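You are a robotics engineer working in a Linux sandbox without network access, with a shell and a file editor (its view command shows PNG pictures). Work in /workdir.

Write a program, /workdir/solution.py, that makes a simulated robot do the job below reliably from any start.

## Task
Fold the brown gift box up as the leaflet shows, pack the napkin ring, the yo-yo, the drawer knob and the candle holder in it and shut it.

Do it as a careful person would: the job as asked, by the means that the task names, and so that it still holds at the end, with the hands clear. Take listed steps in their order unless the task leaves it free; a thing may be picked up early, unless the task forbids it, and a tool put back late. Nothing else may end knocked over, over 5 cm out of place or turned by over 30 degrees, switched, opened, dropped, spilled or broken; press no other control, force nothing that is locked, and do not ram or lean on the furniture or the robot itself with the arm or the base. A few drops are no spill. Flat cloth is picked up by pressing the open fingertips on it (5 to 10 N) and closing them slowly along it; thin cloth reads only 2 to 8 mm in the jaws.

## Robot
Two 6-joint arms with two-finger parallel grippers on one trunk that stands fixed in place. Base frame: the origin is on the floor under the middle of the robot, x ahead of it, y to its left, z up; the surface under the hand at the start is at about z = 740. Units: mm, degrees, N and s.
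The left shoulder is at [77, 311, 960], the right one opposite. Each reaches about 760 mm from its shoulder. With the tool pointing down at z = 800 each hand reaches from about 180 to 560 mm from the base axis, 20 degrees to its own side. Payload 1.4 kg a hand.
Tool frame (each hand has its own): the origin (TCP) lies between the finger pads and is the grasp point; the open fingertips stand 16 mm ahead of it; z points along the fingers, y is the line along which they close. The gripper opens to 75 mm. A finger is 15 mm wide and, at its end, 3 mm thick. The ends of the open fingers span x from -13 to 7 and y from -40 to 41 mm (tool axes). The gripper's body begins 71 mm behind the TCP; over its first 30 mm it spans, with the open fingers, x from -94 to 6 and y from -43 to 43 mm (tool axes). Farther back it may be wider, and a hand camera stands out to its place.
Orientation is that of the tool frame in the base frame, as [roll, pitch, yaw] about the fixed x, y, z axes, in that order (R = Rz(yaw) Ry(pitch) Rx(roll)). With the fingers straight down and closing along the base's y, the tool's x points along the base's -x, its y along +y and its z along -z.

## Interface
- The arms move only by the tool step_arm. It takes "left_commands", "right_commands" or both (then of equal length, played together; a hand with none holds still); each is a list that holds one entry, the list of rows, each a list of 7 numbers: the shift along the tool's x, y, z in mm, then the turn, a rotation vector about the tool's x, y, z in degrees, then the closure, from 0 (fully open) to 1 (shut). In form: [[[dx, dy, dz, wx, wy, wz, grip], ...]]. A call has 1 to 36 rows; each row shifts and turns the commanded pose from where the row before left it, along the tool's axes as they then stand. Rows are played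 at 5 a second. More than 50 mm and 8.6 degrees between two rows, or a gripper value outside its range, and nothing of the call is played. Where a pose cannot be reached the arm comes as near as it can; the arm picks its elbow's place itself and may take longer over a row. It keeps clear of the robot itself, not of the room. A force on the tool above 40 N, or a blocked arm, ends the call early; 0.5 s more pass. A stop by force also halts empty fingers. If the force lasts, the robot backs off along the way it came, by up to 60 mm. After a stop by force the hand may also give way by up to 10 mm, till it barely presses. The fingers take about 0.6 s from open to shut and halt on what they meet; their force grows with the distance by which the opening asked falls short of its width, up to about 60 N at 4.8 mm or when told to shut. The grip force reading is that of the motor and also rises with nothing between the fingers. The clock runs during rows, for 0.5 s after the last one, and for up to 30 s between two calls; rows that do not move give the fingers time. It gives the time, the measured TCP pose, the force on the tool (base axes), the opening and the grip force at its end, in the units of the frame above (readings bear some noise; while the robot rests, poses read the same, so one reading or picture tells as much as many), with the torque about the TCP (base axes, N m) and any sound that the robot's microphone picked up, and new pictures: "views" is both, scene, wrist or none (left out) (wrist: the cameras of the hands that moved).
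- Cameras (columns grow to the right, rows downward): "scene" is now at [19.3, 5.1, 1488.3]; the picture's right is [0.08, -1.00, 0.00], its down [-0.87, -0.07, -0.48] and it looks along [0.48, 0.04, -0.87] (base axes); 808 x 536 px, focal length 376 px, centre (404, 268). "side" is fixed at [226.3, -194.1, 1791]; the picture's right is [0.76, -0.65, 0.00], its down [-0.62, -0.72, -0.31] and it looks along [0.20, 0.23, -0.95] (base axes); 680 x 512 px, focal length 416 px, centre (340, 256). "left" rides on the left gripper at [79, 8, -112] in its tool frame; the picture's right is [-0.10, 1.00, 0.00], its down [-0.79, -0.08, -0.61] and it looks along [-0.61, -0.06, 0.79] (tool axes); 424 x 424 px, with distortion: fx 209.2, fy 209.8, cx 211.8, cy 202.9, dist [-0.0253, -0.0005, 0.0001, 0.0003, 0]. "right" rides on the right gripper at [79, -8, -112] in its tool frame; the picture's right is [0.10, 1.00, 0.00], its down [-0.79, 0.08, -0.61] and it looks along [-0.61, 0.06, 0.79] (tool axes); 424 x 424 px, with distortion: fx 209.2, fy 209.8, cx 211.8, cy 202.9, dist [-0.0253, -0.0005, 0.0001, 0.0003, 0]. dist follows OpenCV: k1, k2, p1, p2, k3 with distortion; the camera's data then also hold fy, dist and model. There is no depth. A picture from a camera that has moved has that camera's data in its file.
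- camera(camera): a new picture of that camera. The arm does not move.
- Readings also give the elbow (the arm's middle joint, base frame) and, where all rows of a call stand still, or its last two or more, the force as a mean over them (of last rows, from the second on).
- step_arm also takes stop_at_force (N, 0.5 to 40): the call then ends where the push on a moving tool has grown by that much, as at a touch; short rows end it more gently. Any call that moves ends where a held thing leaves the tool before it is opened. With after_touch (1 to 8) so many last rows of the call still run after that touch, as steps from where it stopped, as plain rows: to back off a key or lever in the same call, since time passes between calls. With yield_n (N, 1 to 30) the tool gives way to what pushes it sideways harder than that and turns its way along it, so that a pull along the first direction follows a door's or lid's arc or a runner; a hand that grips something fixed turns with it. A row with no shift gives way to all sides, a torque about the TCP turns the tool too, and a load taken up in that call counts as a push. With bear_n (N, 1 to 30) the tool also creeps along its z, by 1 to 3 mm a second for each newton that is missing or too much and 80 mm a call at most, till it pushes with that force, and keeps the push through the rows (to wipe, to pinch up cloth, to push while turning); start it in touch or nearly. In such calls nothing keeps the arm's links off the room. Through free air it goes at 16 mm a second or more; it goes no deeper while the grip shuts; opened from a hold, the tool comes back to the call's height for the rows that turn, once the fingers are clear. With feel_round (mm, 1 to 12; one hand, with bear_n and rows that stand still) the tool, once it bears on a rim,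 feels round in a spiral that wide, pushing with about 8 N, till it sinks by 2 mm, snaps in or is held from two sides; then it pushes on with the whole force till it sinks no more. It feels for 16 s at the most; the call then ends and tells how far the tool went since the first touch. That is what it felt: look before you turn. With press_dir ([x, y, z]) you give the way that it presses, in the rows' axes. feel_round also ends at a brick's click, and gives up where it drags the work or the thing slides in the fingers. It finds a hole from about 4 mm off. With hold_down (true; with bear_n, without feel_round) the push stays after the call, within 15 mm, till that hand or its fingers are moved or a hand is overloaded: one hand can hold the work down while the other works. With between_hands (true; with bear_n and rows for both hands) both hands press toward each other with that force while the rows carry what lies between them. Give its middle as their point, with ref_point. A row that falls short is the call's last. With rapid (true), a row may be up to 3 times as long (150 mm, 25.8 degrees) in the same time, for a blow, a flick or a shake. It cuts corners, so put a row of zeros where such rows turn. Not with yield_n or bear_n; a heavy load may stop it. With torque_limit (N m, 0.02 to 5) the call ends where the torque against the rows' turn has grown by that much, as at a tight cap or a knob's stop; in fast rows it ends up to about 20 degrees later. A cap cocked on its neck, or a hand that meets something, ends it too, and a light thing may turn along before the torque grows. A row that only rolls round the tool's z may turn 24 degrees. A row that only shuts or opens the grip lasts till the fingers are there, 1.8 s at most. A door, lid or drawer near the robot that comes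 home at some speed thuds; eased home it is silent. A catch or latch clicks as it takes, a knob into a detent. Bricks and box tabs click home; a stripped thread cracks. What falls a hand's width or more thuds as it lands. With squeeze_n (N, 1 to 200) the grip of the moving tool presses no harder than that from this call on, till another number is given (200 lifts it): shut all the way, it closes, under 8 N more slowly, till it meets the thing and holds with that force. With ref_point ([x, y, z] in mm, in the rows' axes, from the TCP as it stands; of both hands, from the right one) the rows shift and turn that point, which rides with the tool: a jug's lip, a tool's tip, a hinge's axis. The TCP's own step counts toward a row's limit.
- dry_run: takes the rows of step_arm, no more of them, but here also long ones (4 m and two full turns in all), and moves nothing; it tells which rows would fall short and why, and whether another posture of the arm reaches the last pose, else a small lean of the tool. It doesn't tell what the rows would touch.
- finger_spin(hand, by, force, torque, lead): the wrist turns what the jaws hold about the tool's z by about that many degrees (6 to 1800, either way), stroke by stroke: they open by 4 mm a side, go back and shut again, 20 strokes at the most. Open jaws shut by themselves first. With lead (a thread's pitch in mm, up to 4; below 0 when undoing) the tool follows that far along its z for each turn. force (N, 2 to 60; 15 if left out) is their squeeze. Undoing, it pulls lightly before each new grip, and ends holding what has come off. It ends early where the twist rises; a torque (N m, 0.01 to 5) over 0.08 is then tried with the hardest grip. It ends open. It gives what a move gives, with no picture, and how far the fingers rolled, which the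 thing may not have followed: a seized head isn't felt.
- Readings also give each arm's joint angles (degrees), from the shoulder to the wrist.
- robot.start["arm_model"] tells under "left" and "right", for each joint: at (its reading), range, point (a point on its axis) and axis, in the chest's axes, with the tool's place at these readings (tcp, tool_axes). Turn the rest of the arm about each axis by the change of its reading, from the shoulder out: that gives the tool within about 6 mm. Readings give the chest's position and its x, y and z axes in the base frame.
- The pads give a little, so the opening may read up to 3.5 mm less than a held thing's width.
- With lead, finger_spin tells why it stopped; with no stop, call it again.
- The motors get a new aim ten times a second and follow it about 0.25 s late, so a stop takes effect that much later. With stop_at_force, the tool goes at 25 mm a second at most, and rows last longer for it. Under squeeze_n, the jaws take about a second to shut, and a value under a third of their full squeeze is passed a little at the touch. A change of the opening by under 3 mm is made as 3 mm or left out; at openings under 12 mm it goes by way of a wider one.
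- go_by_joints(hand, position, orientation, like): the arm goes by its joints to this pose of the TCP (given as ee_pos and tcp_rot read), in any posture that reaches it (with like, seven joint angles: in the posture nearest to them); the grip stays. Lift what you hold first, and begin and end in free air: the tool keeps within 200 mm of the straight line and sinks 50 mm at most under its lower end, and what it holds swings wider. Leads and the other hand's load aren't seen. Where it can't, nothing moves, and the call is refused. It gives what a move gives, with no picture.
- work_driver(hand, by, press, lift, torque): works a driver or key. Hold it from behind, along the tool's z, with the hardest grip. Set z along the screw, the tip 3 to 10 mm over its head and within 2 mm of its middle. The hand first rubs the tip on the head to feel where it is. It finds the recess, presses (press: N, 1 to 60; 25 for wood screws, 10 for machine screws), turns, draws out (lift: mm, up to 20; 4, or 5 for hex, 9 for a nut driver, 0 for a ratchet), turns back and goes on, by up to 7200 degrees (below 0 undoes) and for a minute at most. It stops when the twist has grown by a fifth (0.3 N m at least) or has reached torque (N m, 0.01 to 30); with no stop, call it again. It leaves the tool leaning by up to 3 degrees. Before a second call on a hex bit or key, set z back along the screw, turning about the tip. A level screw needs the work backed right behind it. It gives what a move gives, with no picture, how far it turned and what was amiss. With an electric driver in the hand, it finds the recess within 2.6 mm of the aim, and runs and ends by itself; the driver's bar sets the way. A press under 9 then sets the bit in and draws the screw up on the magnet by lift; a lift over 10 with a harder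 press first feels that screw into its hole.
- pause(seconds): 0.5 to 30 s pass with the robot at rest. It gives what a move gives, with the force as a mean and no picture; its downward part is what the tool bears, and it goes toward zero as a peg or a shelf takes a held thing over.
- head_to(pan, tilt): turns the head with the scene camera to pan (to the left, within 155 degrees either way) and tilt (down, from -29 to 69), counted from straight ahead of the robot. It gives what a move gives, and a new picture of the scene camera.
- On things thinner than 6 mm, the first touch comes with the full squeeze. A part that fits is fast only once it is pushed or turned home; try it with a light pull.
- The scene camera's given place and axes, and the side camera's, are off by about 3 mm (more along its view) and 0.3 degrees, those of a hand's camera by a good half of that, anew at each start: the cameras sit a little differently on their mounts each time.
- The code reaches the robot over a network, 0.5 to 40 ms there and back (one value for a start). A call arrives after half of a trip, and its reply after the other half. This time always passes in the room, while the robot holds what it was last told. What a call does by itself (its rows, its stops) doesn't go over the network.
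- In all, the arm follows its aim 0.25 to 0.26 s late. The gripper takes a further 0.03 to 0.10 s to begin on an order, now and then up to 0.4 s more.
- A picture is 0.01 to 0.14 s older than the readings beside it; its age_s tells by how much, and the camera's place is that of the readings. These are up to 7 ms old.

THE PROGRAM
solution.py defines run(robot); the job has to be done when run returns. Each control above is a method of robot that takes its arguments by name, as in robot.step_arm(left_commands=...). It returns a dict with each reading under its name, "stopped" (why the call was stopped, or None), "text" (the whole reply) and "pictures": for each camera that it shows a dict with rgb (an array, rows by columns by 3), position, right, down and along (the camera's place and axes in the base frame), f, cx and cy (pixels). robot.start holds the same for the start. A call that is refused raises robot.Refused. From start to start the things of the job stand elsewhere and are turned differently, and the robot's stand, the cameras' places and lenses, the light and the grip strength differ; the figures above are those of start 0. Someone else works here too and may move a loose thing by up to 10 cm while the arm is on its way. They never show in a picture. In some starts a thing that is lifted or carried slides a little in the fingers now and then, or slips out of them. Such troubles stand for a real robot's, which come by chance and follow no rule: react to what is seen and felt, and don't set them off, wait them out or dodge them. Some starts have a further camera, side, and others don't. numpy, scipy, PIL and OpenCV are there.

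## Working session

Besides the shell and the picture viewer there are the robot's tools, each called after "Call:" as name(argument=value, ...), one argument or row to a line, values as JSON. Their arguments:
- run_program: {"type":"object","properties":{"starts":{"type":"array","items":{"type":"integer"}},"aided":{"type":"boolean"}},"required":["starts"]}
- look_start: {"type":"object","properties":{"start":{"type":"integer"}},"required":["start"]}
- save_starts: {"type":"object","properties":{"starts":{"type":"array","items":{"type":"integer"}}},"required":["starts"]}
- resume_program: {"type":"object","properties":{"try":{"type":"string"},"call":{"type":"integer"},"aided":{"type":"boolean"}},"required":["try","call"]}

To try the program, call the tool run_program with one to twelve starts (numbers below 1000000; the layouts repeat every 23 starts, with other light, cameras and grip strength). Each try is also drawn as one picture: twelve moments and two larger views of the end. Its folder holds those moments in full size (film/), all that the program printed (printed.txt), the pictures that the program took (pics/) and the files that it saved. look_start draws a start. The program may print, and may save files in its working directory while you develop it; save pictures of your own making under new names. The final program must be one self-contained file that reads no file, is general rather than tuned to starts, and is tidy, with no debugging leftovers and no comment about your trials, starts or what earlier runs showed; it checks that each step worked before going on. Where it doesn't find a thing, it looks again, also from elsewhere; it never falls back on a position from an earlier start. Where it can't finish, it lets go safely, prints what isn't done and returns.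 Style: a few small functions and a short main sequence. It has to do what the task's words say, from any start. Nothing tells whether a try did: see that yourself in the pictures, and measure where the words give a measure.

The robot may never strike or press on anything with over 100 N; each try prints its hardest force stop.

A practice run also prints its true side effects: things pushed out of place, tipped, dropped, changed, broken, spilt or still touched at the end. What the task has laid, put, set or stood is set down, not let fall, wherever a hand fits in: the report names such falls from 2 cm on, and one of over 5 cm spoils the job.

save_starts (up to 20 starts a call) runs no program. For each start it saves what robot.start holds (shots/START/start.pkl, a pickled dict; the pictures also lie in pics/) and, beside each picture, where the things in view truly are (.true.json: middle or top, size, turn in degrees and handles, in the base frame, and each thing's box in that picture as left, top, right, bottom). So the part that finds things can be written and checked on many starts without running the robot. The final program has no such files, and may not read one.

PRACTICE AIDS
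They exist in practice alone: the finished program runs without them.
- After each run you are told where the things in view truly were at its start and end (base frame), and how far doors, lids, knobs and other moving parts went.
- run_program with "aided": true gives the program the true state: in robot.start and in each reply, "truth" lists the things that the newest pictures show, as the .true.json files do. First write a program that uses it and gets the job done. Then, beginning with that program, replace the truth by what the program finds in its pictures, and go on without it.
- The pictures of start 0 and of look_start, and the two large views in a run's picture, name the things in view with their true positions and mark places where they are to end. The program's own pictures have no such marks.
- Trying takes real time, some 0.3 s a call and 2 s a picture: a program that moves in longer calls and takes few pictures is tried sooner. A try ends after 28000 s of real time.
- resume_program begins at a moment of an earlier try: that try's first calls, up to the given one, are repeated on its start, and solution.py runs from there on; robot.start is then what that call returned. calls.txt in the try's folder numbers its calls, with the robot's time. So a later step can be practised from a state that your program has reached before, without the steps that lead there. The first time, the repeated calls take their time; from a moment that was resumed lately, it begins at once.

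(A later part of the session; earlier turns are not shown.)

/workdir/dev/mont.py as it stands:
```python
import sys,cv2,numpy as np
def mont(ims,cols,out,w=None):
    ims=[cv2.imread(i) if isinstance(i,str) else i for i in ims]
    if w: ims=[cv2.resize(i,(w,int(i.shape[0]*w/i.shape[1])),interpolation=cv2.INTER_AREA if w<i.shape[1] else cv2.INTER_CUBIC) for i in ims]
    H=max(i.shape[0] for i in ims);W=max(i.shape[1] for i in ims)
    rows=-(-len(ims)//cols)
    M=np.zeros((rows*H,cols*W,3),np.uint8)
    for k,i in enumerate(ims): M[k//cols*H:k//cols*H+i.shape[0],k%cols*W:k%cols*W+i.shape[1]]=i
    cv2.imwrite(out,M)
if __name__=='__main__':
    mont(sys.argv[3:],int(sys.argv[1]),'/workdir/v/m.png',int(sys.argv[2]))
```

```bash
cd /workdir && cmp solution.py dev/final_v2.py && echo same && python3 dev/ends.py 129; cat dev/ends.py; ls runs | tail -15
```

```text
same
import sys,glob,cv2,numpy as np,json
sys.path.insert(0,'/workdir/dev')
from mont import mont
ims=[]
for d in sorted(glob.glob(f'/workdir/runs/{sys.argv[1]}_*')):
    fs=sorted(glob.glob(d+'/pics/*_scene.png'), key=lambda f:int(f.split('/')[-1].split('_')[0]))
    pair=[]
    for f in fs[-2:]:
        c=json.load(open(f[:-4]+'.json')); c=c.get('camera',c)
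        v=(np.array([340,-25,760])-c['position'])@np.c_[c['right'],c['down'],c['along']]
        u=(v[:2]/v[2]*c['f']+(c['cx'],c['cy'])).astype(int)
        im=cv2.imread(f)[u[1]-58:u[1]+58,u[0]-(58 if not pair else 58):u[0]+(58 if not pair else 34)]
        pair.append(cv2.resize(im,None,fx=1.8,fy=1.8,interpolation=cv2.INTER_CUBIC))
    im=np.hstack(pair); cv2.putText(im,d.split('start')[-1],(3,16),0,.55,(0,0,255),2); ims.append(im)
mont(ims,4,'/workdir/v/m.png')
126_start100
127_start100
128_start100
129_start110
129_start111
129_start112
129_start113
129_start114
129_start115
129_start116
129_start117
129_start118
129_start119
129_start120
129_start121
```

View /workdir/v/m.png

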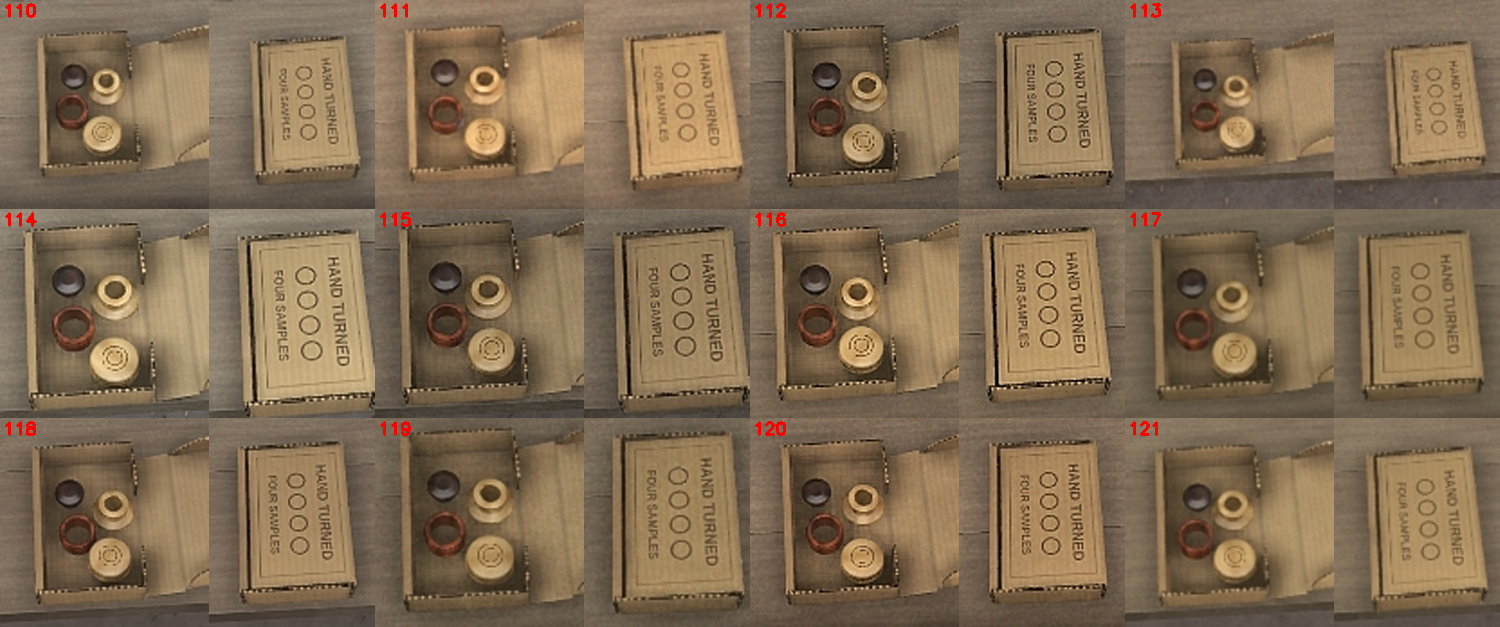

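```bash
cd /workdir && ls runs/129_start111 runs/129_start111/film; cat runs/129_start111/printed.txt; echo ----; cat runs/129_start121/printed.txt; echo; awk '$4=="camera"{printf "%s@%d ", $1, $2} $4=="go_by_joints"{printf "[GO %s] ", $1}' runs/129_start111/calls.txt; echo; head -5 runs/129_start111/calls.txt; grep -n -i stop runs/129_start111/calls.txt | head -30
```

```text
runs/129_start111:
calls.txt
film
film.png
pics
printed.txt
solution.py

runs/129_start111/film:
00_0s.png
01_57s.png
02_96s.png
03_183s.png
04_331s.png
05_470s.png
06_532s.png
07_670s.png
08_855s.png
09_1003s.png
10_1072s.png
11_1168s.png
Trouble: an arm was stopped
The box is folded, packed and shut.
----
Trouble: an arm was stopped
Trouble: a thing is no longer where it was
The box is folded, packed and shut.

4@6 6@10 8@13 10@14 12@18 14@21 16@25 18@27 20@29 22@33 24@37 28@41 44@66 48@71 65@95 69@101 86@127 105@167 107@171 109@173 111@175 113@179 115@183 117@186 119@188 121@190 123@194 125@197 141@239 157@281 192@336 224@389 244@445 264@503 276@532 287@554 298@584 338@670 349@694 390@758 [GO 398] [GO 401] 402@780 453@854 465@884 495@936 499@941 516@969 520@974 537@1003 541@1008 556@1037 560@1042 575@1071 624@1167 
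1 1.2 s head_to
2 4.2 s step_arm
3 6.7 s step_arm
4 6.7 s camera
5 10.5 s step_arm
```

```bash
cd /workdir && sed -n 1,420p solution.py
```

```text
"""Fold a mailer box from its flat blank, pack four things in it and shut it.

Millimetres, degrees and newtons throughout. The box's own frame has its origin under the
middle of the floor, y toward the lid and z up.
"""
import re
from collections import namedtuple
from contextlib import suppress
from functools import lru_cache, partial

import cv2
import numpy as np
from scipy.ndimage import median_filter
from scipy.optimize import least_squares, linear_sum_assignment
from scipy.spatial.transform import Rotation


class Failed(Exception):
    """A step did not work and could not be put right."""


# ---------------------------------------------------------------- geometry

TABLE = 740.0
X, Y, Z = np.eye(3)
SIDE = {"left": 1, "right": -1}
OTHER = {"left": "right", "right": "left"}


def cs(angle):
    return np.array([np.cos(np.radians(angle)), np.sin(np.radians(angle))])


def azimuth(v):
    return np.degrees(np.arctan2(v[1], v[0]))


def wrap(angle):
    return (angle + 180) % 360 - 180


def rot(axis, angle):
    (x, y, z), (c, s) = axis, cs(angle)
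    return c * np.eye(3) + s * np.array([[0, -z, y], [z, 0, -x], [-y, x, 0]]) + (1 - c) * np.outer(axis, axis)


def rotvec(R):
    return Rotation.from_matrix(R).as_rotvec(degrees=True)


def matrix(v):
    return Rotation.from_rotvec(v, degrees=True).as_matrix()


def tool(heading, toward=0, tilt=0):
    """The tool pointing down with its camera toward one azimuth, then leant toward another."""
    return rot(np.r_[cs(toward + 90), 0], tilt) @ rot(Z, heading) @ np.diag([1.0, -1, -1])


TIP = np.array([0, 0, 16.0])

# The point `tip` of the tool is at `at`, the jaws are `gap` apart and the tool exerts `push`.
Way = namedtuple("Way", "at R gap push tip", defaults=(0, np.zeros(3), TIP))


def backed(way, distance):
    return way._replace(at=way.at - distance * way.R[:, 2])


class Frame:
    """A frame on the table; a mirrored one turns the right hand's moves into the left hand's."""

    def __init__(self, x, y, yaw, mirror=1):
        self.origin, self.yaw, self.mirror = np.array([x, y, TABLE]), yaw, mirror
        self.R = rot(Z, yaw) * (1, mirror, 1)

    def at(self, x, y, z=0):
        return self.origin + self.R @ (x, y, z)

    def local(self, point):
        return (point - self.origin) @ self.R

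    def sub(self, x, y, yaw=0, mirror=1):
        return Frame(*self.at(x, y)[:2], self.yaw + self.mirror * yaw, self.mirror * mirror)

    def side(self, hand):
        """This frame, with its x toward the given hand."""
        return self if hand == "right" else self.sub(0, 0, 180, -1)

    def way(self, at, R, gap=0, push=(0, 0, 0), tip=TIP):
        flip = (1, self.mirror, 1)
        return Way(self.at(*at), self.R @ R * flip, gap, self.R @ push, np.multiply(tip, flip))


# ---------------------------------------------------------------- the arms

JOINT_RANGE = np.array([[-148, -88, 14, -88, 2, -118], [173, 118, 175, 88, 178, 118]])
STIFFNESS = np.array([80, 80, 80, 17, 15, 15.0])  # N m / rad
FRICTION = np.array([0.3, 1.2, 0.95, 0.55, 0.7, 0.58])  # how far a joint trails its aim
BACKLASH = np.array([0.25, 0.1, 0, 0.25, 0.2, 0.35])
FLEX = 0.12  # share of a joint's yielding that its reading does not show
HULL = np.array([(88, 0, -120, 30), (-84, 48, -61, 32), (-84, -48, -61, 32), (-19, 28, -47, 55), (-19, -28, -47, 55),
                 (-45, 0, -160, 50), (0, 0, 0, 42)])  # balls round the gripper
BODY = (147, 850)  # the robot's base lies behind this x and below this z


def forward(hand, q):
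    s = SIDE[hand]
    R = rot(Z, -s * q[0])
    p = np.array([60, 300 * s, 960]) + R @ (20, 0, 0)
    for bend, link in ((q[1], (0, 0, 264)), (q[2] - 90, (245, 0, 60)), (q[3], (74, 0, 0))):
        R = R @ rot(Y, bend)
        p = p + R @ link
    R = R @ rot(Z, s * (q[4] - 90)) @ rot(X, -s * q[5])
    return p + R @ (166.3, 0, -44), R @ rot(Y, 90)


def inverse(hand, p, R):
    s = SIDE[hand]
    wrist = p - R @ (44, 0, 166.3) - (60, 300 * s, 960)
    L = rot(Z, -azimuth(wrist)) @ R
    swing, pitch = np.degrees(np.arcsin(L[1, 2])), azimuth((L[0, 2], -L[2, 2]))
    M = (rot(Y, pitch) @ rot(Z, swing)).T @ L
    reach = np.array([np.hypot(*wrist[:2]) - 20, wrist[2]]) - 74 * cs(-pitch)
    a, b, c = 264, np.hypot(245, 60), np.hypot(*reach)
    shoulder, elbow = np.degrees(np.arccos(np.clip(
        [(a * a + c * c - b * b) / (2 * a * c), (a * a + b * b - c * c) / (2 * a * b)], -1, 1)))
    q2, q3 = 90 - azimuth(reach) - shoulder, 180 + azimuth((245, 60)) - elbow
    return np.array([-s * azimuth(wrist), q2, q3, pitch + 90 - q2 - q3, 90 + s * swing,
                     -s * azimuth((-M[2, 0], M[1, 0]))])


def sag(q):
    """How far the joints bend under the arm's weight beyond what they read."""
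    upper, fore, wrist = cs(q[1])[1], cs(q[1] + q[2] - 103.8)[0], cs(q[1] + q[2] + q[3] - 90)[0]
    return np.array([0, 0.5 * upper + 0.35 * fore + 0.1 * wrist, 0.3 * fore + 0.09 * wrist, 0.7 * wrist, 0, 0])


def yielding(hand, q, way):
    """How far each joint's aim must lead for the tool to exert way.push."""
    if not way.push.any():
        return np.zeros(6)
    points = np.array([p + R @ way.tip for p, R in (forward(hand, q + d) for d in np.eye(7, 6) * 0.01)])
    return np.degrees((points[:6] - points[6]) @ way.push / 1000 / np.radians(0.01) / STIFFNESS)


class Arm:
    """Turns true poses of one tool into rows that allow for the joints' offsets, friction and softness."""

    def __init__(self, hand, reading):
        self.hand, self.offset, self.shift, self.views = hand, np.zeros(6), np.zeros(3), []
        self.sense = np.zeros(6)
        self.read(reading)
        self.restart(self.width)

    def read(self, reading):
        R = Rotation.from_euler("xyz", reading[self.hand + "_tcp_rot"], degrees=True).as_matrix()
        self.q = inverse(self.hand, np.array(reading[self.hand + "_ee_pos"]), R)
        self.width = reading[self.hand + "_gripper_width"]

    def restart(self, gap):
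        """Go on from where the arm is read, which is now its aim."""
        self.aim, self.lead = self.q, np.zeros(6)
        self.settle()
        self.way = Way(self.point(), self.pose()[1], gap)

    def bent(self):
        """The true joint angles, but for their offsets."""
        return self.q + sag(self.q) - BACKLASH * self.sense - FLEX * self.lead

    def pose(self):
        p, R = forward(self.hand, self.bent() + self.offset)
        return p + self.shift, R

    def point(self, tip=TIP):
        p, R = self.pose()
        return p + R @ tip

    def error(self):
        return self.point(self.way.tip) - self.way.at

    def joints(self, way):
        q = inverse(self.hand, way.at - way.R @ way.tip - self.shift, way.R) - self.offset
        return q - sag(q)

    def strain(self, ways):
        """How far, in degrees and halves of a millimetre, the worst of the ways intrudes on the margins of the arm's limits."""
        worst = 0
        for way in ways:
            q = self.joints(way)
            for q in (q, q + yielding(self.hand, q, way)):
                p, R = forward(self.hand, q)
                body = np.hypot(*np.maximum((p + HULL[:, :3] @ R.T)[:, ::2] - BODY, 0).T) - HULL[:, 3]
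                room = np.r_[q - JOINT_RANGE[0] - (0, 0, 8, 0, 0, 0), JOINT_RANGE[1] - q, body / 2]
                worst = max(worst, np.linalg.norm(np.maximum(10 - room, 0)))
        return worst

    def choose(self, plan, options):
        """The first option whose ways plan(option) are well within reach, else the one that comes nearest."""
        return min(options, key=lambda option: self.strain(plan(option)))

    def settle(self):
        """Let the next move begin from where the freely hanging arm has come to rest."""
        self.goal = self.q - BACKLASH * self.sense

    def rows(self, way):
        q = self.joints(way)
        self.sense = np.clip(self.sense + (q - self.goal) / 0.15, -1, 1)
        self.goal, self.way, self.lead = q, way, yielding(self.hand, q, way)
        p0, R0 = forward(self.hand, self.aim)
        q = q + (1 + FLEX) * self.lead + (FRICTION + BACKLASH) * self.sense
        self.aim = np.clip(q, JOINT_RANGE[0] + 1, JOINT_RANGE[1] - 1)
        p1, R1 = forward(self.hand, self.aim)
        shift, turn = p1 - p0, rotvec(R0.T @ R1)
        n = int(max(np.linalg.norm(shift) / 49, np.linalg.norm(turn) / 8.4)) + 1
        grip = float(np.clip(1 - way.gap / 75, 0, 1))
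        return [[*map(float, shift @ R0 @ matrix(turn * k / n) / n), *map(float, turn / n), grip] for k in range(n)]

    def steps(self, ways, speed):
        """The ways cut into steps of one row each."""
        last, out = self.way, []
        for way in ways:
            start, turn = last.at + last.R @ (way.tip - last.tip), rotvec(last.R.T @ way.R)
            n = int(max(np.linalg.norm(way.at - start) / speed, np.linalg.norm(turn) / min(speed / 2.5, 7),
                        np.linalg.norm(way.push - last.push) / 3)) + 1
            out += [Way(start + (way.at - start) * u, last.R @ matrix(turn * u), way.gap,
                        last.push + (way.push - last.push) * u, way.tip) for u in np.arange(1, n + 1) / n]
            last = way
        return out


class Hands:
    """Moves the two arms along ways."""

    def __init__(self, robot):
        self.robot, self.arm = robot, {hand: Arm(hand, robot.start) for hand in SIDE}
        self.heard, self.lost = "", set()

    def read(self, reply):
        self.heard += reply["text"]
        for arm in self.arm.values():
            arm.read(reply)

    def play(self, ways, speed=35, wait=2, **limits):
        """Take one hand or both along their ways, at so many millimetres a row."""
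        steps = {hand: self.arm[hand].steps(ways[hand], speed) for hand in ways}
        rows = {hand: [row for step in steps[hand] for row in self.arm[hand].rows(step)] for hand in ways}
        count = max(map(len, rows.values())) + wait
        for each in rows.values():
            each += [[0] * 6 + each[-1][6:]] * (count - len(each))
        for k in range(0, count, 36):
            reply = self.robot.step_arm(**{hand + "_commands": [rows[hand][k:k + 36]] for hand in rows}, **limits)
            self.read(reply)
            if reply["stopped"] or "out of reach" in reply["text"]:
                goals = {hand: self.arm[hand].way for hand in (SIDE if reply["stopped"] else ways)}
                for hand, goal in goals.items():
                    self.arm[hand].restart(goal.gap)
                    self.lost.add(hand)
                emptied = re.search(r"row (\d+) \((\w+) hand\): the held thing left", reply["text"])
                if not emptied or goals[emptied[2]].gap == 0:
                    raise Failed("an arm was stopped")
                done = k + int(emptied[1]) - 1  # the open jaws only brushed the card
                return self.play({hand: steps.get(hand, [])[done:] + [goals[hand]] for hand in goals}, speed, wait, **limits)

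    def move(self, hand, ways, speed=35, wait=2, **limits):
        self.play({hand: ways}, speed, wait, **limits)

    def hover(self, hand, way, speed=35):
        """Go to a way in free air, exactly."""
        arm = self.arm[hand]
        self.move(hand, [way], speed)
        if np.linalg.norm(arm.error()) > 2:
            arm.settle()
            self.move(hand, [way])

    def touch(self, hand, way, force):
        """Come down on a surface and press on it; this tells the tool's true height."""
        arm, pressing = self.arm[hand], way._replace(push=-force * Z)
        self.move(hand, [way._replace(at=way.at - 2 * Z), pressing._replace(at=way.at - 2 * Z)], 4)
        error = way.at[2] - arm.point(way.tip)[2]
        if abs(error) > 12:
            raise Failed(f"the {hand} hand did not come down where it should")
        arm.shift[2] += error
        arm.way, arm.goal = pressing, arm.joints(way)

    def crank(self, hand, path, start, end):
        """Follow path(angle, force) round a hinge, just ahead of the finger and as hard as it takes to keep up."""
        arm, aims, force, inward = self.arm[hand], [start], 3, np.zeros(3)
        points = {angle: path(angle, 0).at for angle in range(start, end + 1)}
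        while len(aims) < 45 and aims.count(end) < 3 and aims.count(aims[-1]) < 12:
            tip = arm.point()
            reached = min(points, key=lambda angle: np.linalg.norm(points[angle] - tip))
            force = np.clip(force + 0.11 * (aims[-1] - reached), 1, 12)
            inward = 0.7 * inward + 0.25 * (points[reached] - tip)
            aims.append(np.clip(reached + 9, aims[-1], end))
            way = path(aims[-1], force)
            self.move(hand, [way._replace(push=way.push + inward)], 3, wait=1)
        return force

    def steer(self, ways, most=8):
        """Follow the ways against a load, adding to their push whatever it takes to stay on them."""
        extra = {hand: np.zeros(3) for hand in ways}
        for step in zip(*ways.values()):
            for _ in range(4):
                self.play({hand: [way._replace(push=way.push + extra[hand])] for hand, way in zip(ways, step)}, 5, 1)
                for hand in ways:
                    extra[hand] -= 0.18 * self.arm[hand].error()
                    extra[hand] *= most / max(np.linalg.norm(extra[hand]), most)
                if all(np.linalg.norm(self.arm[hand].error()) < 3 for hand in ways):
                    break

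    def bear(self, hand, way, force):
        """Set a fingertip down on a narrow place and press on it."""
        self.travel(hand, way._replace(at=way.at + 20 * Z), 100)
        self.steer({hand: [way._replace(at=way.at + 6 * Z), way._replace(push=-6 * Z)]})
        self.move(hand, [way._replace(push=-force * Z)])

    def rise(self, hand, height=75):
        """Stop pushing and go straight up to a height above the table."""
        arm = self.arm[hand]
        free = arm.way._replace(push=np.zeros(3))
        if free.at[2] < TABLE + height - 1 or arm.way.push.any():
            self.move(hand, [free, free._replace(at=np.r_[free.at[:2], max(TABLE + height, free.at[2])])], 15)

    def travel(self, hand, way, height=75):
        """Go up, over to above the way, and down to it."""
        self.rise(hand, height)
        if way.at[2] < TABLE + height:
            self.move(hand, [way._replace(at=np.r_[way.at[:2], TABLE + height])], wait=0)
        self.hover(hand, way, 20)

    def let_go(self, hand, gap=30):
        """Stop pushing, open the jaws and draw them back along the fingers."""
        way = self.arm[hand].way._replace(push=np.zeros(3))
        self.move(hand, [way] * 5 + [way._replace(gap=gap)] * 4 + [backed(way._replace(gap=gap), 50)], 15, squeeze_n=200)

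    def withdraw(self, hand, height=75):
        """Leave the work to the other hand and the cameras."""
        arm = self.arm[hand]
        away = Way(np.array([310, 420 * SIDE[hand], TABLE + 180]), tool(180), arm.way.gap)
        if np.linalg.norm(arm.way.at - away.at) > 1:
            self.rise(hand, height)
            self.move(hand, [away])
        if hand in self.lost:
            p, R = forward(hand, arm.aim)
            self.read(self.robot.go_by_joints(hand=hand, position=p.tolist(),
                                              orientation=Rotation.from_matrix(R).as_euler("xyz", degrees=True).tolist()))
            self.lost.remove(hand)

    def clear(self):
        """Take both hands away, the one that holds the card last."""
        for hand in sorted(SIDE, key=lambda hand: self.arm[hand].way.push.any()):
            self.withdraw(hand)

    def recover(self):
        """After a mishap: let go of whatever is held, back off and take the hands away."""
        for _ in range(3):
            with suppress(Failed):
                for hand, arm in self.arm.items():
                    if arm.point()[2] < TABLE + 100:
                        self.let_go(hand, 70 if arm.way.gap else np.clip(arm.width + 12, 15, 75))
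                return self.clear()
        raise Failed("the hands cannot get clear")


# ---------------------------------------------------------------- the cameras

HALF_OUTLINE = [(70.5, 256.7), (82, 220), (87, 220), (87, 212.7), (124, 198.7), (124, 153.5), (121, 146.7),
                (113, 131.7), (100, 117.7), (95, 113.7), (95, 111.7), (125, 111.7), (135, 93), (135, 58.2),
                (136.5, 58.2), (136.5, -58.2), (135, -58.2), (135, -96.5), (125.5, -116.3), (95, -116.3),
                (95, -106.5), (88.3, -106.5), (88.3, -113.5), (85.7, -155.3), (67, -155.3), (66, -158.6),
                (35, -158.6), (34, -155.3)]
OUTLINE = np.array(HALF_OUTLINE + [(-x, y) for x, y in HALF_OUTLINE[::-1]])
GAZES = [(-15, 58), (10, 58), (-3, 64)]
MOUNT = {hand: (np.array([79.2, 7.7 * s, -112.1]), rot(Z, 90 + 5.58 * s) @ rot(X, -37.78)) for hand, s in SIDE.items()}


def band(near, far, near_width, far_width):
    return [(near_width, near), (far_width, far), (-far_width, far), (-near_width, near)][::1 if far > near else -1]


# Each panel's parent and its corners, anticlockwise from one end of its hinge to the other.
PANELS = {"floor": (None, band(-61.5, 61.5, 91.5, 91.5)),
          "front wall": ("floor", band(-61.5, -106.5, 93, 93)),
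          "wall top": ("front wall", band(-106.5, -113.5, 88.3, 88.3)),
          "inner wall": ("wall top", band(-113.5, -156, 88.3, 85.7)),
          "back wall": ("floor", band(61.5, 106.5, 93, 93)),
          "lid": ("back wall", band(106.5, 220, 87, 87)),
          "flap": ("lid", band(220, 256.7, 82, 70.5))}
PANELS.update({f"{hand} {name}": (parent.format(hand), [(-s * x, y) for x, y in corners[::-s]])
               for hand, s in SIDE.items() for name, parent, corners in (
    ("side", "floor", [(91.5, -58.2), (136.5, -58.2), (136.5, 58.2), (91.5, 58.2)]),
    ("back ear", "{} side", [(135, 58.2), (135, 93), (125, 111.7), (95, 111.7), (95, 58.2)]),
    ("front ear", "{} side", [(95, -58.2), (95, -116.3), (125.5, -116.3), (135, -96.5), (135, -58.2)]),
    ("wing", "lid", [(87, 111), (100, 117.7), (113, 131.7), (124, 153.5), (124, 198.7), (87, 212.7)]))})


@lru_cache(4096)
def slab(name, *angles):
    """The corners of both faces of a panel, its own hinge and those of its parents being at these angles."""
    points = np.array([(x, y, z) for x, y in PANELS[name][1] for z in (0, 3.0)])
    for angle in angles:
        name, corners = PANELS[name]
        a, b = np.array([(*corners[0], 1.5), (*corners[-1], 1.5)])
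        points = a + (points - a) @ rot((a - b) / np.linalg.norm(a - b), -angle)
    return points


def chain(name, folds):
    return (folds[name], *chain(PANELS[name][0], folds)) if PANELS[name][0] else ()


def ramp(value, low, high):
    return np.clip((value - low) / (high - low), 0, 1)


def border(polygon, step=4):
    """Points along the longer edges of a clockwise polygon, and the outward normals there."""
    points, normals = [], []
    for a, b in zip(polygon, np.roll(polygon, -1, 0)):
```

```bash
cd /workdir && sed -n 420,860p solution.py
```

```text
    for a, b in zip(polygon, np.roll(polygon, -1, 0)):
        length = np.linalg.norm(b - a)
        if length >= 9:
            t = (b - a) / length
            for d in np.linspace(2.5, length - 2.5, max(2, int(length / step))):
                points.append([*(a + d * t), 0])
                normals.append([-t[1], t[0], 0])
    return np.array(points), np.array(normals)


class Picture:
    def __init__(self, data):
        self.data, self.position = data, np.array(data["position"], float)
        self.axes = Rotation.from_matrix(np.c_[data["right"], data["down"], data["along"]]).as_matrix()
        rgb = cv2.GaussianBlur(data["rgb"].astype("f4"), (0, 0), 0.7) + 4
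        self.tan = np.log(rgb[..., 1] / rgb[..., 2]) + 0.25 * np.log(rgb[..., 1])
        self.colour = np.log(rgb) @ np.array([[1, 0, 0], [-1, 1, 1], [0, -1, 0]], "f4")  # red, yellow, light
        self.dark = cv2.dilate((rgb.max(2) < 70).astype("u1"), np.ones((5, 5)))

    def mount(self, hand, q, shift):
        """Place the camera on a hand whose true joint angles are q."""
        p, R = forward(hand, q)
        self.position, self.axes = p + np.r_[shift[:2], 0] + R @ MOUNT[hand][0], R @ MOUNT[hand][1]
        return self

    def project(self, points):
        c, d = self.data, (points - self.position) @ self.axes
        xy = d[..., :2] / np.maximum(d[..., 2:], 1)
        r2 = np.minimum((xy * xy).sum(-1, keepdims=True), 4)
        k1, k2 = c.get("dist", (0, 0))[:2]
        return xy * (1 + r2 * (k1 + r2 * k2)) * (c["f"], c.get("fy", c["f"])) + (c["cx"], c["cy"])

    def outline(self, box, reach):
        """Points of the flat blank's rim, the pixels where the rim is seen near them, and its normals there."""
        points, normals = border(OUTLINE)
        points, normals = points @ box.R.T + box.origin, normals @ box.R.T
        points[:, 2] += 3 * (((self.position - points) * normals).sum(1) < 0)
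        uv = self.project(points)
        n = (self.project(points + np.cross(normals, Z)) - uv)[:, ::-1] * (-1, 1)
        n *= (np.sign(((self.project(points + normals) - uv) * n).sum(1)) / np.linalg.norm(n, axis=1))[:, None]
        offsets = np.arange(-reach - 1, reach + 1.01, 0.25)
        grid = (uv[:, None] + offsets[:, None] * n[:, None] - 0.5).astype("f4")
        profile = cv2.remap(self.tan, grid, None, cv2.INTER_LINEAR)
        fall = profile[:, :-8] - profile[:, 8:]
        fall[cv2.remap(self.dark, grid, None, cv2.INTER_NEAREST, borderValue=1)[:, 4:-4] > 0] = 0
        seen = fall.max(1) > 0.08
        return points[seen], (uv + offsets[4:-4][fall.argmax(1), None] * n)[seen], n[seen]

    def misfit(self, points, pixels, normals):
        return ((self.project(points) - pixels) * normals).sum(1)


def refine(arm, picture, box):
    """Refine the arm's joint offsets, and its shift against the head's view, by its hand's picture of the flat blank."""
    def mounted(picture, q, errors):
        return picture.mount(arm.hand, q + errors[:6], errors[6:])

    q, tries, spread = arm.bent(), [], np.r_[np.full(6, 2), 5, 3]
    for guess in [(0,) * 4] if arm.views else [(0,) * 4, (0, 1, -2, 3), (0, -1, 2, -2)]:
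        errors = np.r_[arm.offset, arm.shift[:2]] + np.pad(guess, (0, 4))
        for reach in (30, 20, 12, 8, 5, 3, 3):
            rim = mounted(picture, q, errors).outline(box, reach)
            fit = least_squares(lambda e: np.r_[mounted(picture, q, e).misfit(*rim), e / spread / 1.5], errors,
                                loss="cauchy", f_scale=max(0.5, reach / 5), max_nfev=10)
            errors = fit.x
        tries.append(((abs(fit.fun) < 0.7).sum(), errors, rim))
    matched, errors, rim = max(tries, key=lambda each: each[0])
    if matched > 60:
        arm.views.append((picture, q, rim))
        errors = least_squares(lambda e: np.concatenate([mounted(p, q, e).misfit(*rim) / 10 for p, q, rim in arm.views]
                                                        + [e / spread]), errors, loss="soft_l1", f_scale=2).x
        arm.offset, arm.shift[:2] = errors[:6], errors[6:]
        arm.way = Way(arm.point(), arm.pose()[1], arm.way.gap)


class TopView:
    """A picture redrawn as a map of a level plane, one pixel a millimetre, in colours relative to the table's."""

    def __init__(self, picture, low, high, height):
        self.low, self.eye, self.height = np.array(low, float), picture.position, TABLE + height
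        x, y = np.meshgrid(np.arange(low[0], high[0]), np.arange(low[1], high[1]))
        pixels = picture.project(np.dstack([x, y, np.full(x.shape, self.height)])).astype("f4") - 0.5
        colour = cv2.remap(picture.colour, pixels, None, cv2.INTER_LINEAR)
        sample = colour[::5, ::5][colour[::5, ::5, 2] > 3.9]
        counts, edges = np.histogram(sample[:, 0] + sample[:, 1], 40, (0.14, 0.54))
        usual = edges[np.convolve(counts, np.hanning(9), "same").argmax()]
        self.colour = colour - np.median(sample[abs(sample[:, 0] + sample[:, 1] - usual) < 0.06], 0)
        self.warm = self.colour[..., 0] + self.colour[..., 1]
        self.grey = np.maximum(ramp(-self.warm, 0.1, 0.2), colour[..., 2] < 1)

    def pixels(self, points):
        share = (self.eye[2] - self.height) / (self.eye[2] - points[..., 2:])
        return self.eye[:2] + (points - self.eye)[..., :2] * share - self.low

    def draw(self, box, folds):
        """How warm the box would look: 1 on level panels and more on steep ones."""
        canvas = np.zeros(self.warm.shape, "u1")
        for points in sorted((slab(name, *chain(name, folds)) for name in PANELS), key=lambda p: p[:, 2].mean()):
            hull = cv2.convexHull((16 * self.pixels(box.origin + points @ box.R.T)).astype("i4"))
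            cv2.fillConvexPoly(canvas, hull, 100 + 25 * ramp(np.hypot(*(points[1] - points[0])[:2]), 1.2, 2.7), cv2.LINE_AA, 4)
        return canvas


class BoxView(TopView):
    """Finds the box by the card's colour."""

    def __init__(self, picture):
        super().__init__(picture, (80, -560), (880, 480), 3)
        card = ramp(self.warm / np.clip(np.median(self.warm[self.warm > 0.14]), 0.16, 0.35), 0.3, 0.7).astype("f4")
        core = cv2.erode(card, np.ones((7, 7))) * (self.warm < 0.45) + 1e-4
        level = cv2.blur(self.warm * core, (71, 71)) / cv2.blur(core, (71, 71))
        self.card = card * (1 + 0.25 * ramp(self.warm - level, 0.005, 0.045))
        self.weight = (1 - 0.6 * self.grey).astype("f4")

    def agreement(self, box, folds):
        """The share of the box's outline that has card just inside it and none just outside."""
        shape = (self.draw(box, folds) > 50).astype("u1")
        inside, outside = (cv2.distanceTransform(s, cv2.DIST_L2, 3) for s in (shape, 1 - shape))
        inside, outside = self.card[(abs(inside - 5) < 1) & (self.grey < 0.5)], self.card[abs(outside - 5) < 1]
        return min(np.r_[inside > 0.5, 0].mean(), np.r_[outside < 0.6, 0].mean())

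    def search(self, folds):
        """The pose anywhere on the table at which the box covers the most card."""
        card, found = ((np.minimum(self.card, 1) - 0.5) * self.weight ** 2).astype("f4"), []
        small = np.pad(cv2.resize(card, None, fx=0.25, fy=0.25, interpolation=cv2.INTER_AREA), 20)
        near = np.array([400, -50])
        for yaw in range(0, 360, 5):
            shape = (self.draw(Frame(*near, yaw), folds)[2::4, 2::4] > 50).astype("u1")
            x, y, w, h = cv2.boundingRect(shape)
            _, best, _, corner = cv2.minMaxLoc(cv2.matchTemplate(small, shape[y:y + h, x:x + w].astype("f4"), cv2.TM_CCORR))
            found.append((best, *(near + 4 * (np.array(corner) - (x + 20, y + 20))), yaw))
        return Frame(*max(found)[1:])

    def find(self, box, folds, doubt):
        """The agreement, pose and folds of the box: near where it was last seen, else anywhere."""
        fits = [self.fit(box, folds, doubt)] if box else []
        if not fits or self.agreement(*fits[0]) < 0.93:
            fits.append(self.fit(self.search(folds), folds, doubt))
        return max(((self.agreement(*fit), *fit) for fit in fits), key=lambda each: each[0])

    def fit(self, box, folds, doubt):
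        """The pose and the hinges' angles that explain the picture best; doubt tells how far each may be off."""
        x, y = (box.at(0, 50)[:2] - self.low).astype(int)
        part = np.s_[max(y - 260, 0):y + 260, max(x - 260, 0):x + 260]
        start, spread = np.array([0.0, 0, 0, *(folds[name] for name in doubt)]), np.array([50, 50, 20, *doubt.values()])

        def state(p):
            return box.sub(*p[:3]), {**folds, **dict(zip(doubt, p[3:]))}

        def misfit(p, blur):
            error = (self.draw(*state(p))[part] / np.float32(100) - self.card[part]) * self.weight[part]
            error = cv2.resize(error, None, fx=0.5, fy=0.5, interpolation=cv2.INTER_AREA)
            return np.r_[cv2.GaussianBlur(error, (0, 0), blur / 2).ravel() / 2, (p - start) / spread]

        p = start.copy()
        for blur in (10, 10, 6, 6, 4, 3, 2, 2):
            for k in np.flatnonzero(spread[3:] > 20) + 3 if blur == 6 else ():
                p[k] = min(range(0, 121, 10), key=lambda a: (misfit(np.r_[p[:k], a, p[k + 1:]], 3) ** 2).sum())
            steps = np.diag(np.r_[0.5, 0.5, 0.2, np.ones(len(doubt))] * blur)
            slopes = np.array([misfit(p + d, blur) - misfit(p - d, blur) for d in steps]) / 2
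            p = p - steps @ np.linalg.solve(slopes @ slopes.T, slopes @ misfit(p, blur))
        return state(p)


def disc(outer, inner=-1):
    r = np.hypot(*np.mgrid[-outer:outer + 1, -outer:outer + 1])
    kernel = ((inner < r) & (r <= outer)).astype("f4")
    return kernel / kernel.sum()


# A thing's height of middle; how its reddest, least yellow, darkest and lightest parts look against the table.
LOOKS = {"napkin ring": (15, 0.25, 0.03, -1.2, -0.43), "yo-yo": (15, -0.13, 0.19, 0.12, 0.42),
         "drawer knob": (19, 0.15, -0.11, -0.88, -0.13), "candle holder": (9, -0.12, 0.18, -0.53, 0.31)}


class ThingView(TopView):
    """Finds the small round things."""

    def __init__(self, picture, low=(140, -620), high=(800, 560)):
        super().__init__(picture, low, high, 14)
        light = self.colour[..., 2]
        usual = median_filter(cv2.blur(light * (self.grey < 0.5), (3, 9))[::8], (19, 1))
        self.light = light - cv2.resize(usual, light.shape[::-1])
        odd = np.maximum(ramp(self.warm, 0.1, 0.2), ramp(abs(self.light), 0.18, 0.32)).astype("f4")
        self.odd = cv2.morphologyEx(odd, cv2.MORPH_CLOSE, (disc(5) > 0).astype("u1"))
        self.odd[:, np.arange(low[0], high[0]) < BODY[0] + 17] = 0  # the robot's base and its shadow
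        self.foreign = cv2.blur(self.grey, (13, 13)) > 0.8

    def on_table(self, box, folds, tolerance=3.5):
        covered = self.foreign | (cv2.dilate(self.draw(box, folds), np.ones((9, 9))) > 50)
        odd = self.odd * ~covered
        around = 1 - cv2.filter2D(1 - np.maximum(odd, covered), -1, disc(44, 36), borderType=cv2.BORDER_CONSTANT)
        return self.name(odd, cv2.filter2D(odd, -1, disc(17)) - around, tolerance)

    def vacancy(self, place):
        """How bare the table is round a place; all bare places are as good as each other."""
        x, y = np.round(self.pixels(place + 14 * Z)).astype(int)
        return -max((self.odd[y - 40:y + 41, x - 40:x + 41] * disc(40)).sum(), 0.03)

    def name(self, odd, score, tolerance):
        """Where the things are that look most like the blobs with the best scores."""
        places, costs, index = [], [], np.indices(odd.shape, "f4")[::-1]
        while score.max() > 0.45 and len(places) < 10:
            _, best, _, (x, y) = cv2.minMaxLoc(score)
            cv2.circle(score, (x, y), 38, 0, -1)
            part, centre = np.s_[..., max(y - 50, 0):y + 50, max(x - 50, 0):x + 50], np.array([x, y])
            for _ in range(5):
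                r = np.hypot(*(index[part] - centre[:, None, None]))
                weight = odd[part] * (r < 34)
                centre = (index[part] * weight).sum((1, 2)) / weight.sum()
            red, yellow, _ = self.colour[part[1:]][r < 17].T
            look = np.r_[np.percentile(red - yellow, 85), np.percentile(yellow, 15),
                         np.percentile(self.light[part][r < 17], (10, 90))]
            places.append(self.low + centre)
            doubt = 5 * (1 - best) + 1.5 * ramp(abs(places[-1][1]), 430, 490)  # the floor shows past the table's ends
            costs.append([np.linalg.norm((look - known[1:]) / (0.055, 0.06, 0.3, 0.3)) + doubt for known in LOOKS.values()])
        found = {}
        for blob, k in zip(*linear_sum_assignment(np.minimum(np.reshape(costs, (-1, 4)), tolerance))):
            if costs[blob][k] < tolerance:
                name, (height, *_) = list(LOOKS.items())[k]
                share = (self.eye[2] - TABLE - height) / (self.eye[2] - self.height)
                found[name] = np.r_[self.eye[:2] + (places[blob] - self.eye[:2]) * share, TABLE]
        return found


class Scene:
    """What the cameras have shown of the box and of the things."""

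    def __init__(self, hands):
        self.hands, self.box, self.view, self.table = hands, None, None, None
        self.things, self.last_seen = {}, {}
        self.folds, self.loose = dict.fromkeys(list(PANELS)[1:], 0), set()

    def picture(self, camera):
        picture = Picture(self.hands.robot.camera(camera=camera)["pictures"][camera])
        if camera in SIDE:
            arm = self.hands.arm[camera]
            picture.mount(camera, arm.bent() + arm.offset, arm.shift)
        return picture

    def look(self, expected=()):
        """Take the hands away and see where everything is; the hinges that were worked should be at these angles."""
        self.hands.clear()
        self.folds.update(expected)
        self.loose.update(expected)
        doubt = {name: 100 if name in expected else 4 for name in PANELS if name in self.loose}
        for pan, tilt in GAZES:
            picture = self.picture("scene")
            agreement, box, folds = BoxView(picture).find(self.box, self.folds, doubt)
            if agreement > 0.75:
                self.box, self.folds, self.view, self.table = box, folds, picture, ThingView(picture)
                self.things = self.table.on_table(box, folds)
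                self.last_seen.update(self.things)
                return
            self.hands.robot.head_to(pan=pan, tilt=tilt)
        raise Failed("the box is not to be seen")

    def find(self, name):
        """Where a thing lies on the table; the hands' cameras look where the head's cannot."""
        for x, y in ((255, 200), (255, 450), (430, 420)):
            for hand in SIDE:
                if name not in self.things:
                    self.hands.move(hand, [Way(np.array([x, y * SIDE[hand], TABLE + 180]), tool(180), 75)])
                    for camera in (hand, "scene"):
                        self.things = {**ThingView(self.picture(camera)).on_table(self.box, self.folds), **self.things}
                    self.hands.withdraw(hand)
        self.last_seen.update(self.things)
        if name not in self.things:
            raise Failed(f"the {name} is not to be seen")
        return self.things[name]

    def edges_inside(self):
        """How sharply the colour changes over the box's floor, one pixel a millimetre."""
        x, y = np.meshgrid(np.arange(-90, 91), np.arange(-60, 61))
        pixels = self.view.project(self.box.origin + np.dstack([x, y, np.full(x.shape, 20)]) @ self.box.R.T)
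        inside = cv2.remap(self.view.colour, pixels.astype("f4") - 0.5, None, cv2.INTER_LINEAR)
        return np.linalg.norm(np.dstack(np.gradient(inside, axis=(0, 1))), axis=2)

    def newcomer(self, before):
        """Where in the box a thing lies that was not among the edges seen before, if there is one."""
        new = ramp(self.edges_inside() - cv2.dilate(before, np.ones((5, 5))), 0, 0.06) ** 2
        score = cv2.filter2D(new, -1, disc(27) + disc(27, 22) / 3, borderType=cv2.BORDER_CONSTANT)
        if score.max() > 0.2:
            return np.argwhere(score > 0.9 * score.max()).mean(0)[::-1] - (90, 60)


# ---------------------------------------------------------------- the job

FOLDING_POSE, ROLLING_POSE = Frame(373, -97, -96), Frame(455, -115, -103)
WING_POSE, PACKING_POSE = Frame(310, -60, -86), Frame(340, -5, -180)
PARKING = {"left": [(x, y) for y in (285, 380) for x in (430, 350, 270)], "right": [(x, -445) for x in (430, 350, 510, 270)]}
PLACES = {"napkin ring": (11, -17, -54), "yo-yo": (46, 26, 46), "drawer knob": (-44, -21, -62), "candle holder": (-24, 26, -56)}
GRIPS = [(0, 0), (0, 30), (0, -30), *((tilt, 0) for tilt in (10, 20, -10, -20, 30, 40))]  # the tool's lean and turn
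LOCKED = {"front wall": 89, "wall top": 85, "inner wall": 94, "left side": 89, "right side": 89,
          "left front ear": 90, "right front ear": 90}
WALL, HALF_WIDTH, HALF_DEPTH = 45, 91.5, 61.5
FINGER = np.array([(x, y, -up) for up, back, half in ((0, 6, 2.5), (8, 13, 4.2), (16, 20, 6), (24, 27, 9), (32, 34, 12))
                   for x in (6, -back) for y in (half, -half)])  # the shut fingers, from their tip


def xz(v, y=0):
    return np.array([v[0], y, v[1]])


def under(angle, tilt, length, depth=12):
    """Where, out and up from its hinge, a shut fingertip holds a flap at an angle."""
    face = 103 - tilt
    if angle < face:
        return length * cs(angle) + 1.5 * cs(angle - 90) - depth * cs(face) + 2.5 * cs(face - 90) + (0, 1.5)
    return (length - depth) * cs(angle) + 4 * cs(angle - 90) + (0, 1.5)


def in_the_way(place):
    """Whether a place is on the strip of the table that the folding needs."""
    return -420 < place[1] < 240


def grasp(place, height, R, gap=0):
    """The way that has the middle of the jaws at a height over a place."""
    return Way(place + height * Z, R, gap, tip=np.zeros(3))


def fingertip(gap, side=1):
    return np.array([0, side * gap / 2, 16])


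class Job(Scene):
    def attempt(self, action, expected=()):
        """Do something, get clear if it goes wrong, and look at what came of it. Passes on the action's result."""
        result = None
        try:
            result = action()
        except Failed as trouble:
            print("Trouble:", trouble)
            self.hands.recover()
        self.look(expected)
        return result

    def fold(self, pose, action, expected):
        """Work hinges, with the box near a pose, till they are seen to rest near the expected angles."""
        for _ in range(4):
            self.bring(pose, 30)
            self.attempt(action, expected)
            if all(self.folds[name] > angle - 9 for name, angle in expected.items()):
                return
        if any(self.folds[name] < 0.7 * angle for name, angle in expected.items()):
            raise Failed(f"the {' and '.join(expected)} would not fold")

    def bring(self, pose, slack=12):
        """Clear the table round a pose and move the box there."""
        for _ in range(12):
            strays = [name for name, place in self.last_seen.items() if in_the_way(place)]
            if strays:
                self.attempt(partial(self.clear_away, strays[0]))
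            elif np.linalg.norm(pose.origin - self.box.origin) < slack and abs(wrap(pose.yaw - self.box.yaw)) < slack / 3:
                return
            else:
                tray = min(self.folds["left side"], self.folds["right side"]) > 45
                self.attempt(partial(self.carry if tray else self.slide, pose))
        raise Failed("the box could not be brought where the hands can work it")

    def angle(self, side):
        return np.clip(self.folds[side], 65, 92)

    def calibrate(self):
        """Let each hand's camera see the flat blank, to learn where the hand truly is."""
        for hand, arm in self.hands.arm.items():
            for _ in range(3):
                box, views = self.box, list(arm.views)
                centre = Frame(*np.clip(box.origin[:2], (390, -150), (410, 80)), -90).side(hand)
                for at, R in (((90, -80, 140), tool(-100, -30, 15)), ((100, -70, 90), tool(-70, 0, 25)),
                              ((100, 60, 100), tool(-60, 0, 40)), ((60, -20, 100), tool(-10, -90, 20))):
                    self.hands.move(hand, [centre.way(at, R)])
                    refine(arm, self.picture(hand), box)
                self.look()
                if len(arm.views) > len(views) and np.linalg.norm(self.box.origin - box.origin) < 3:
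                    break
                arm.views = views

    def hold(self, hand, way, force=16):
        """Press the card down with the shut fingertips."""
        self.hands.travel(hand, way._replace(at=way.at + 20 * Z))
        self.hands.touch(hand, way, force)

    def slide(self, goal):
        """Slide and turn the flat blank toward a pose, under a fingertip of each hand."""
        start, shift, ways = self.box.origin, goal.origin - self.box.origin, {}
        turn = np.clip((goal.yaw - self.box.yaw + 135) % 360 - 135, -50, 50)
        for hand, s in SIDE.items():
            points = [start + u * shift + rot(Z, (u - 0.5) * turn) @ (0, 112 * s, 3) for u in np.linspace(0, 1, 31)]
            R = self.hands.arm[hand].choose(lambda R: [Way(p, R) for p in points[::10]],
                       [tool(180 - s * aside, 110 * s, tilt) for aside in (0, 60, 120) for tilt in (20, 32, 45)])
            self.hold(hand, Way(points[0], R), 10)
            ways[hand] = [Way(b, R, 0, 6.5 * (b - a) / np.linalg.norm(b - a) - 10 * Z) for a, b in zip(points, points[1:])]
        self.hands.play({hand: each[:1] for hand, each in ways.items()}, 12, 0)
        self.hands.play(ways, 12)
        self.hands.steer({hand: each[-1:] for hand, each in ways.items()})

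    def crease_side(self, hand):
        """Start a side's fold: one hand holds it down while the other lifts the blank by its far edge."""
        lifter, hands = OTHER[hand], self.hands
        self.hold(hand, self.box.side(hand).way((114, 0, 3), tool(-90, 0, 25)))
        hinge, span = self.box.side(lifter).sub(-HALF_WIDTH, 0), 2 * HALF_WIDTH + WALL

        def way(at, push=(0, 0)):
            return hinge.way(xz(at), tool(-90, 0, 12), 30, xz(push), fingertip(30, -1))

        def arc(angles):
            return [way((span - 3) * cs(a), -6 * cs(a)) for a in angles]

        hands.travel(lifter, way((span + 14, 20)))
        hands.touch(lifter, way((span + 12, 0)), 6)
        hands.move(lifter, [way((span, 0), (-10, -6)), way((span - 2, 0), (-8, -3))], 4)
        hands.move(lifter, arc(range(0, 46, 5)), 8)
        hands.move(lifter, arc(range(45, 9, -5)) + [way((span - 3) * cs(8), (-2, 0)), way((span + 25, 25))], 12)

    def sweep(self, hand, hinge, R, length, start, top, dip=0):
        """Fold a flap over to an angle with the finger that is under it, and ease it back.

        The finger dips so much deeper while the flap stands upright, where it would slip off most easily."""
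        def arc(angle, force):
            depth = 12 + np.interp(angle, (27, 55, 115, 150), (0, dip, dip, 0))
            return hinge.way(xz(under(angle, 42, length, depth)), R, 0, xz(force * cs(max(angle, 42) + 90)))

        force = self.hands.crank(hand, arc, start, top)
        back = [arc(a, force * max(a - top + 50, 0) / 50) for a in range(top, 70, -10)]
        self.hands.move(hand, [*back, hinge.way((length, 0, 55), R)], 8)

    def fold_side(self, hand):
        self.hold(OTHER[hand], self.box.side(OTHER[hand]).way((10, 0, 3), tool(-90, 0, 25)))
        hinge, R = self.box.side(hand).sub(HALF_WIDTH, 0), tool(-90, 0, 40)
        self.hands.travel(hand, hinge.way((69, 0, 15), R))
        self.hands.move(hand, [hinge.way((x, 0, 2), R) for x in (57, 41)], 10)
        self.sweep(hand, hinge, R, WALL, 20, 152)

    def fold_ears(self, hand):
        self.hold(OTHER[hand], self.box.side(OTHER[hand]).way((25, -5, 3), tool(-90, 0, 9)))
        frame, lean = self.box.side(hand), rot(Y, 93 - self.angle(hand + " side"))
        if self.folds[hand + " back ear"] < 78:
            self.push_ear(hand, frame, lean, tool(-90, -90, 6))
        if self.folds[hand + " front ear"] < 78:
```

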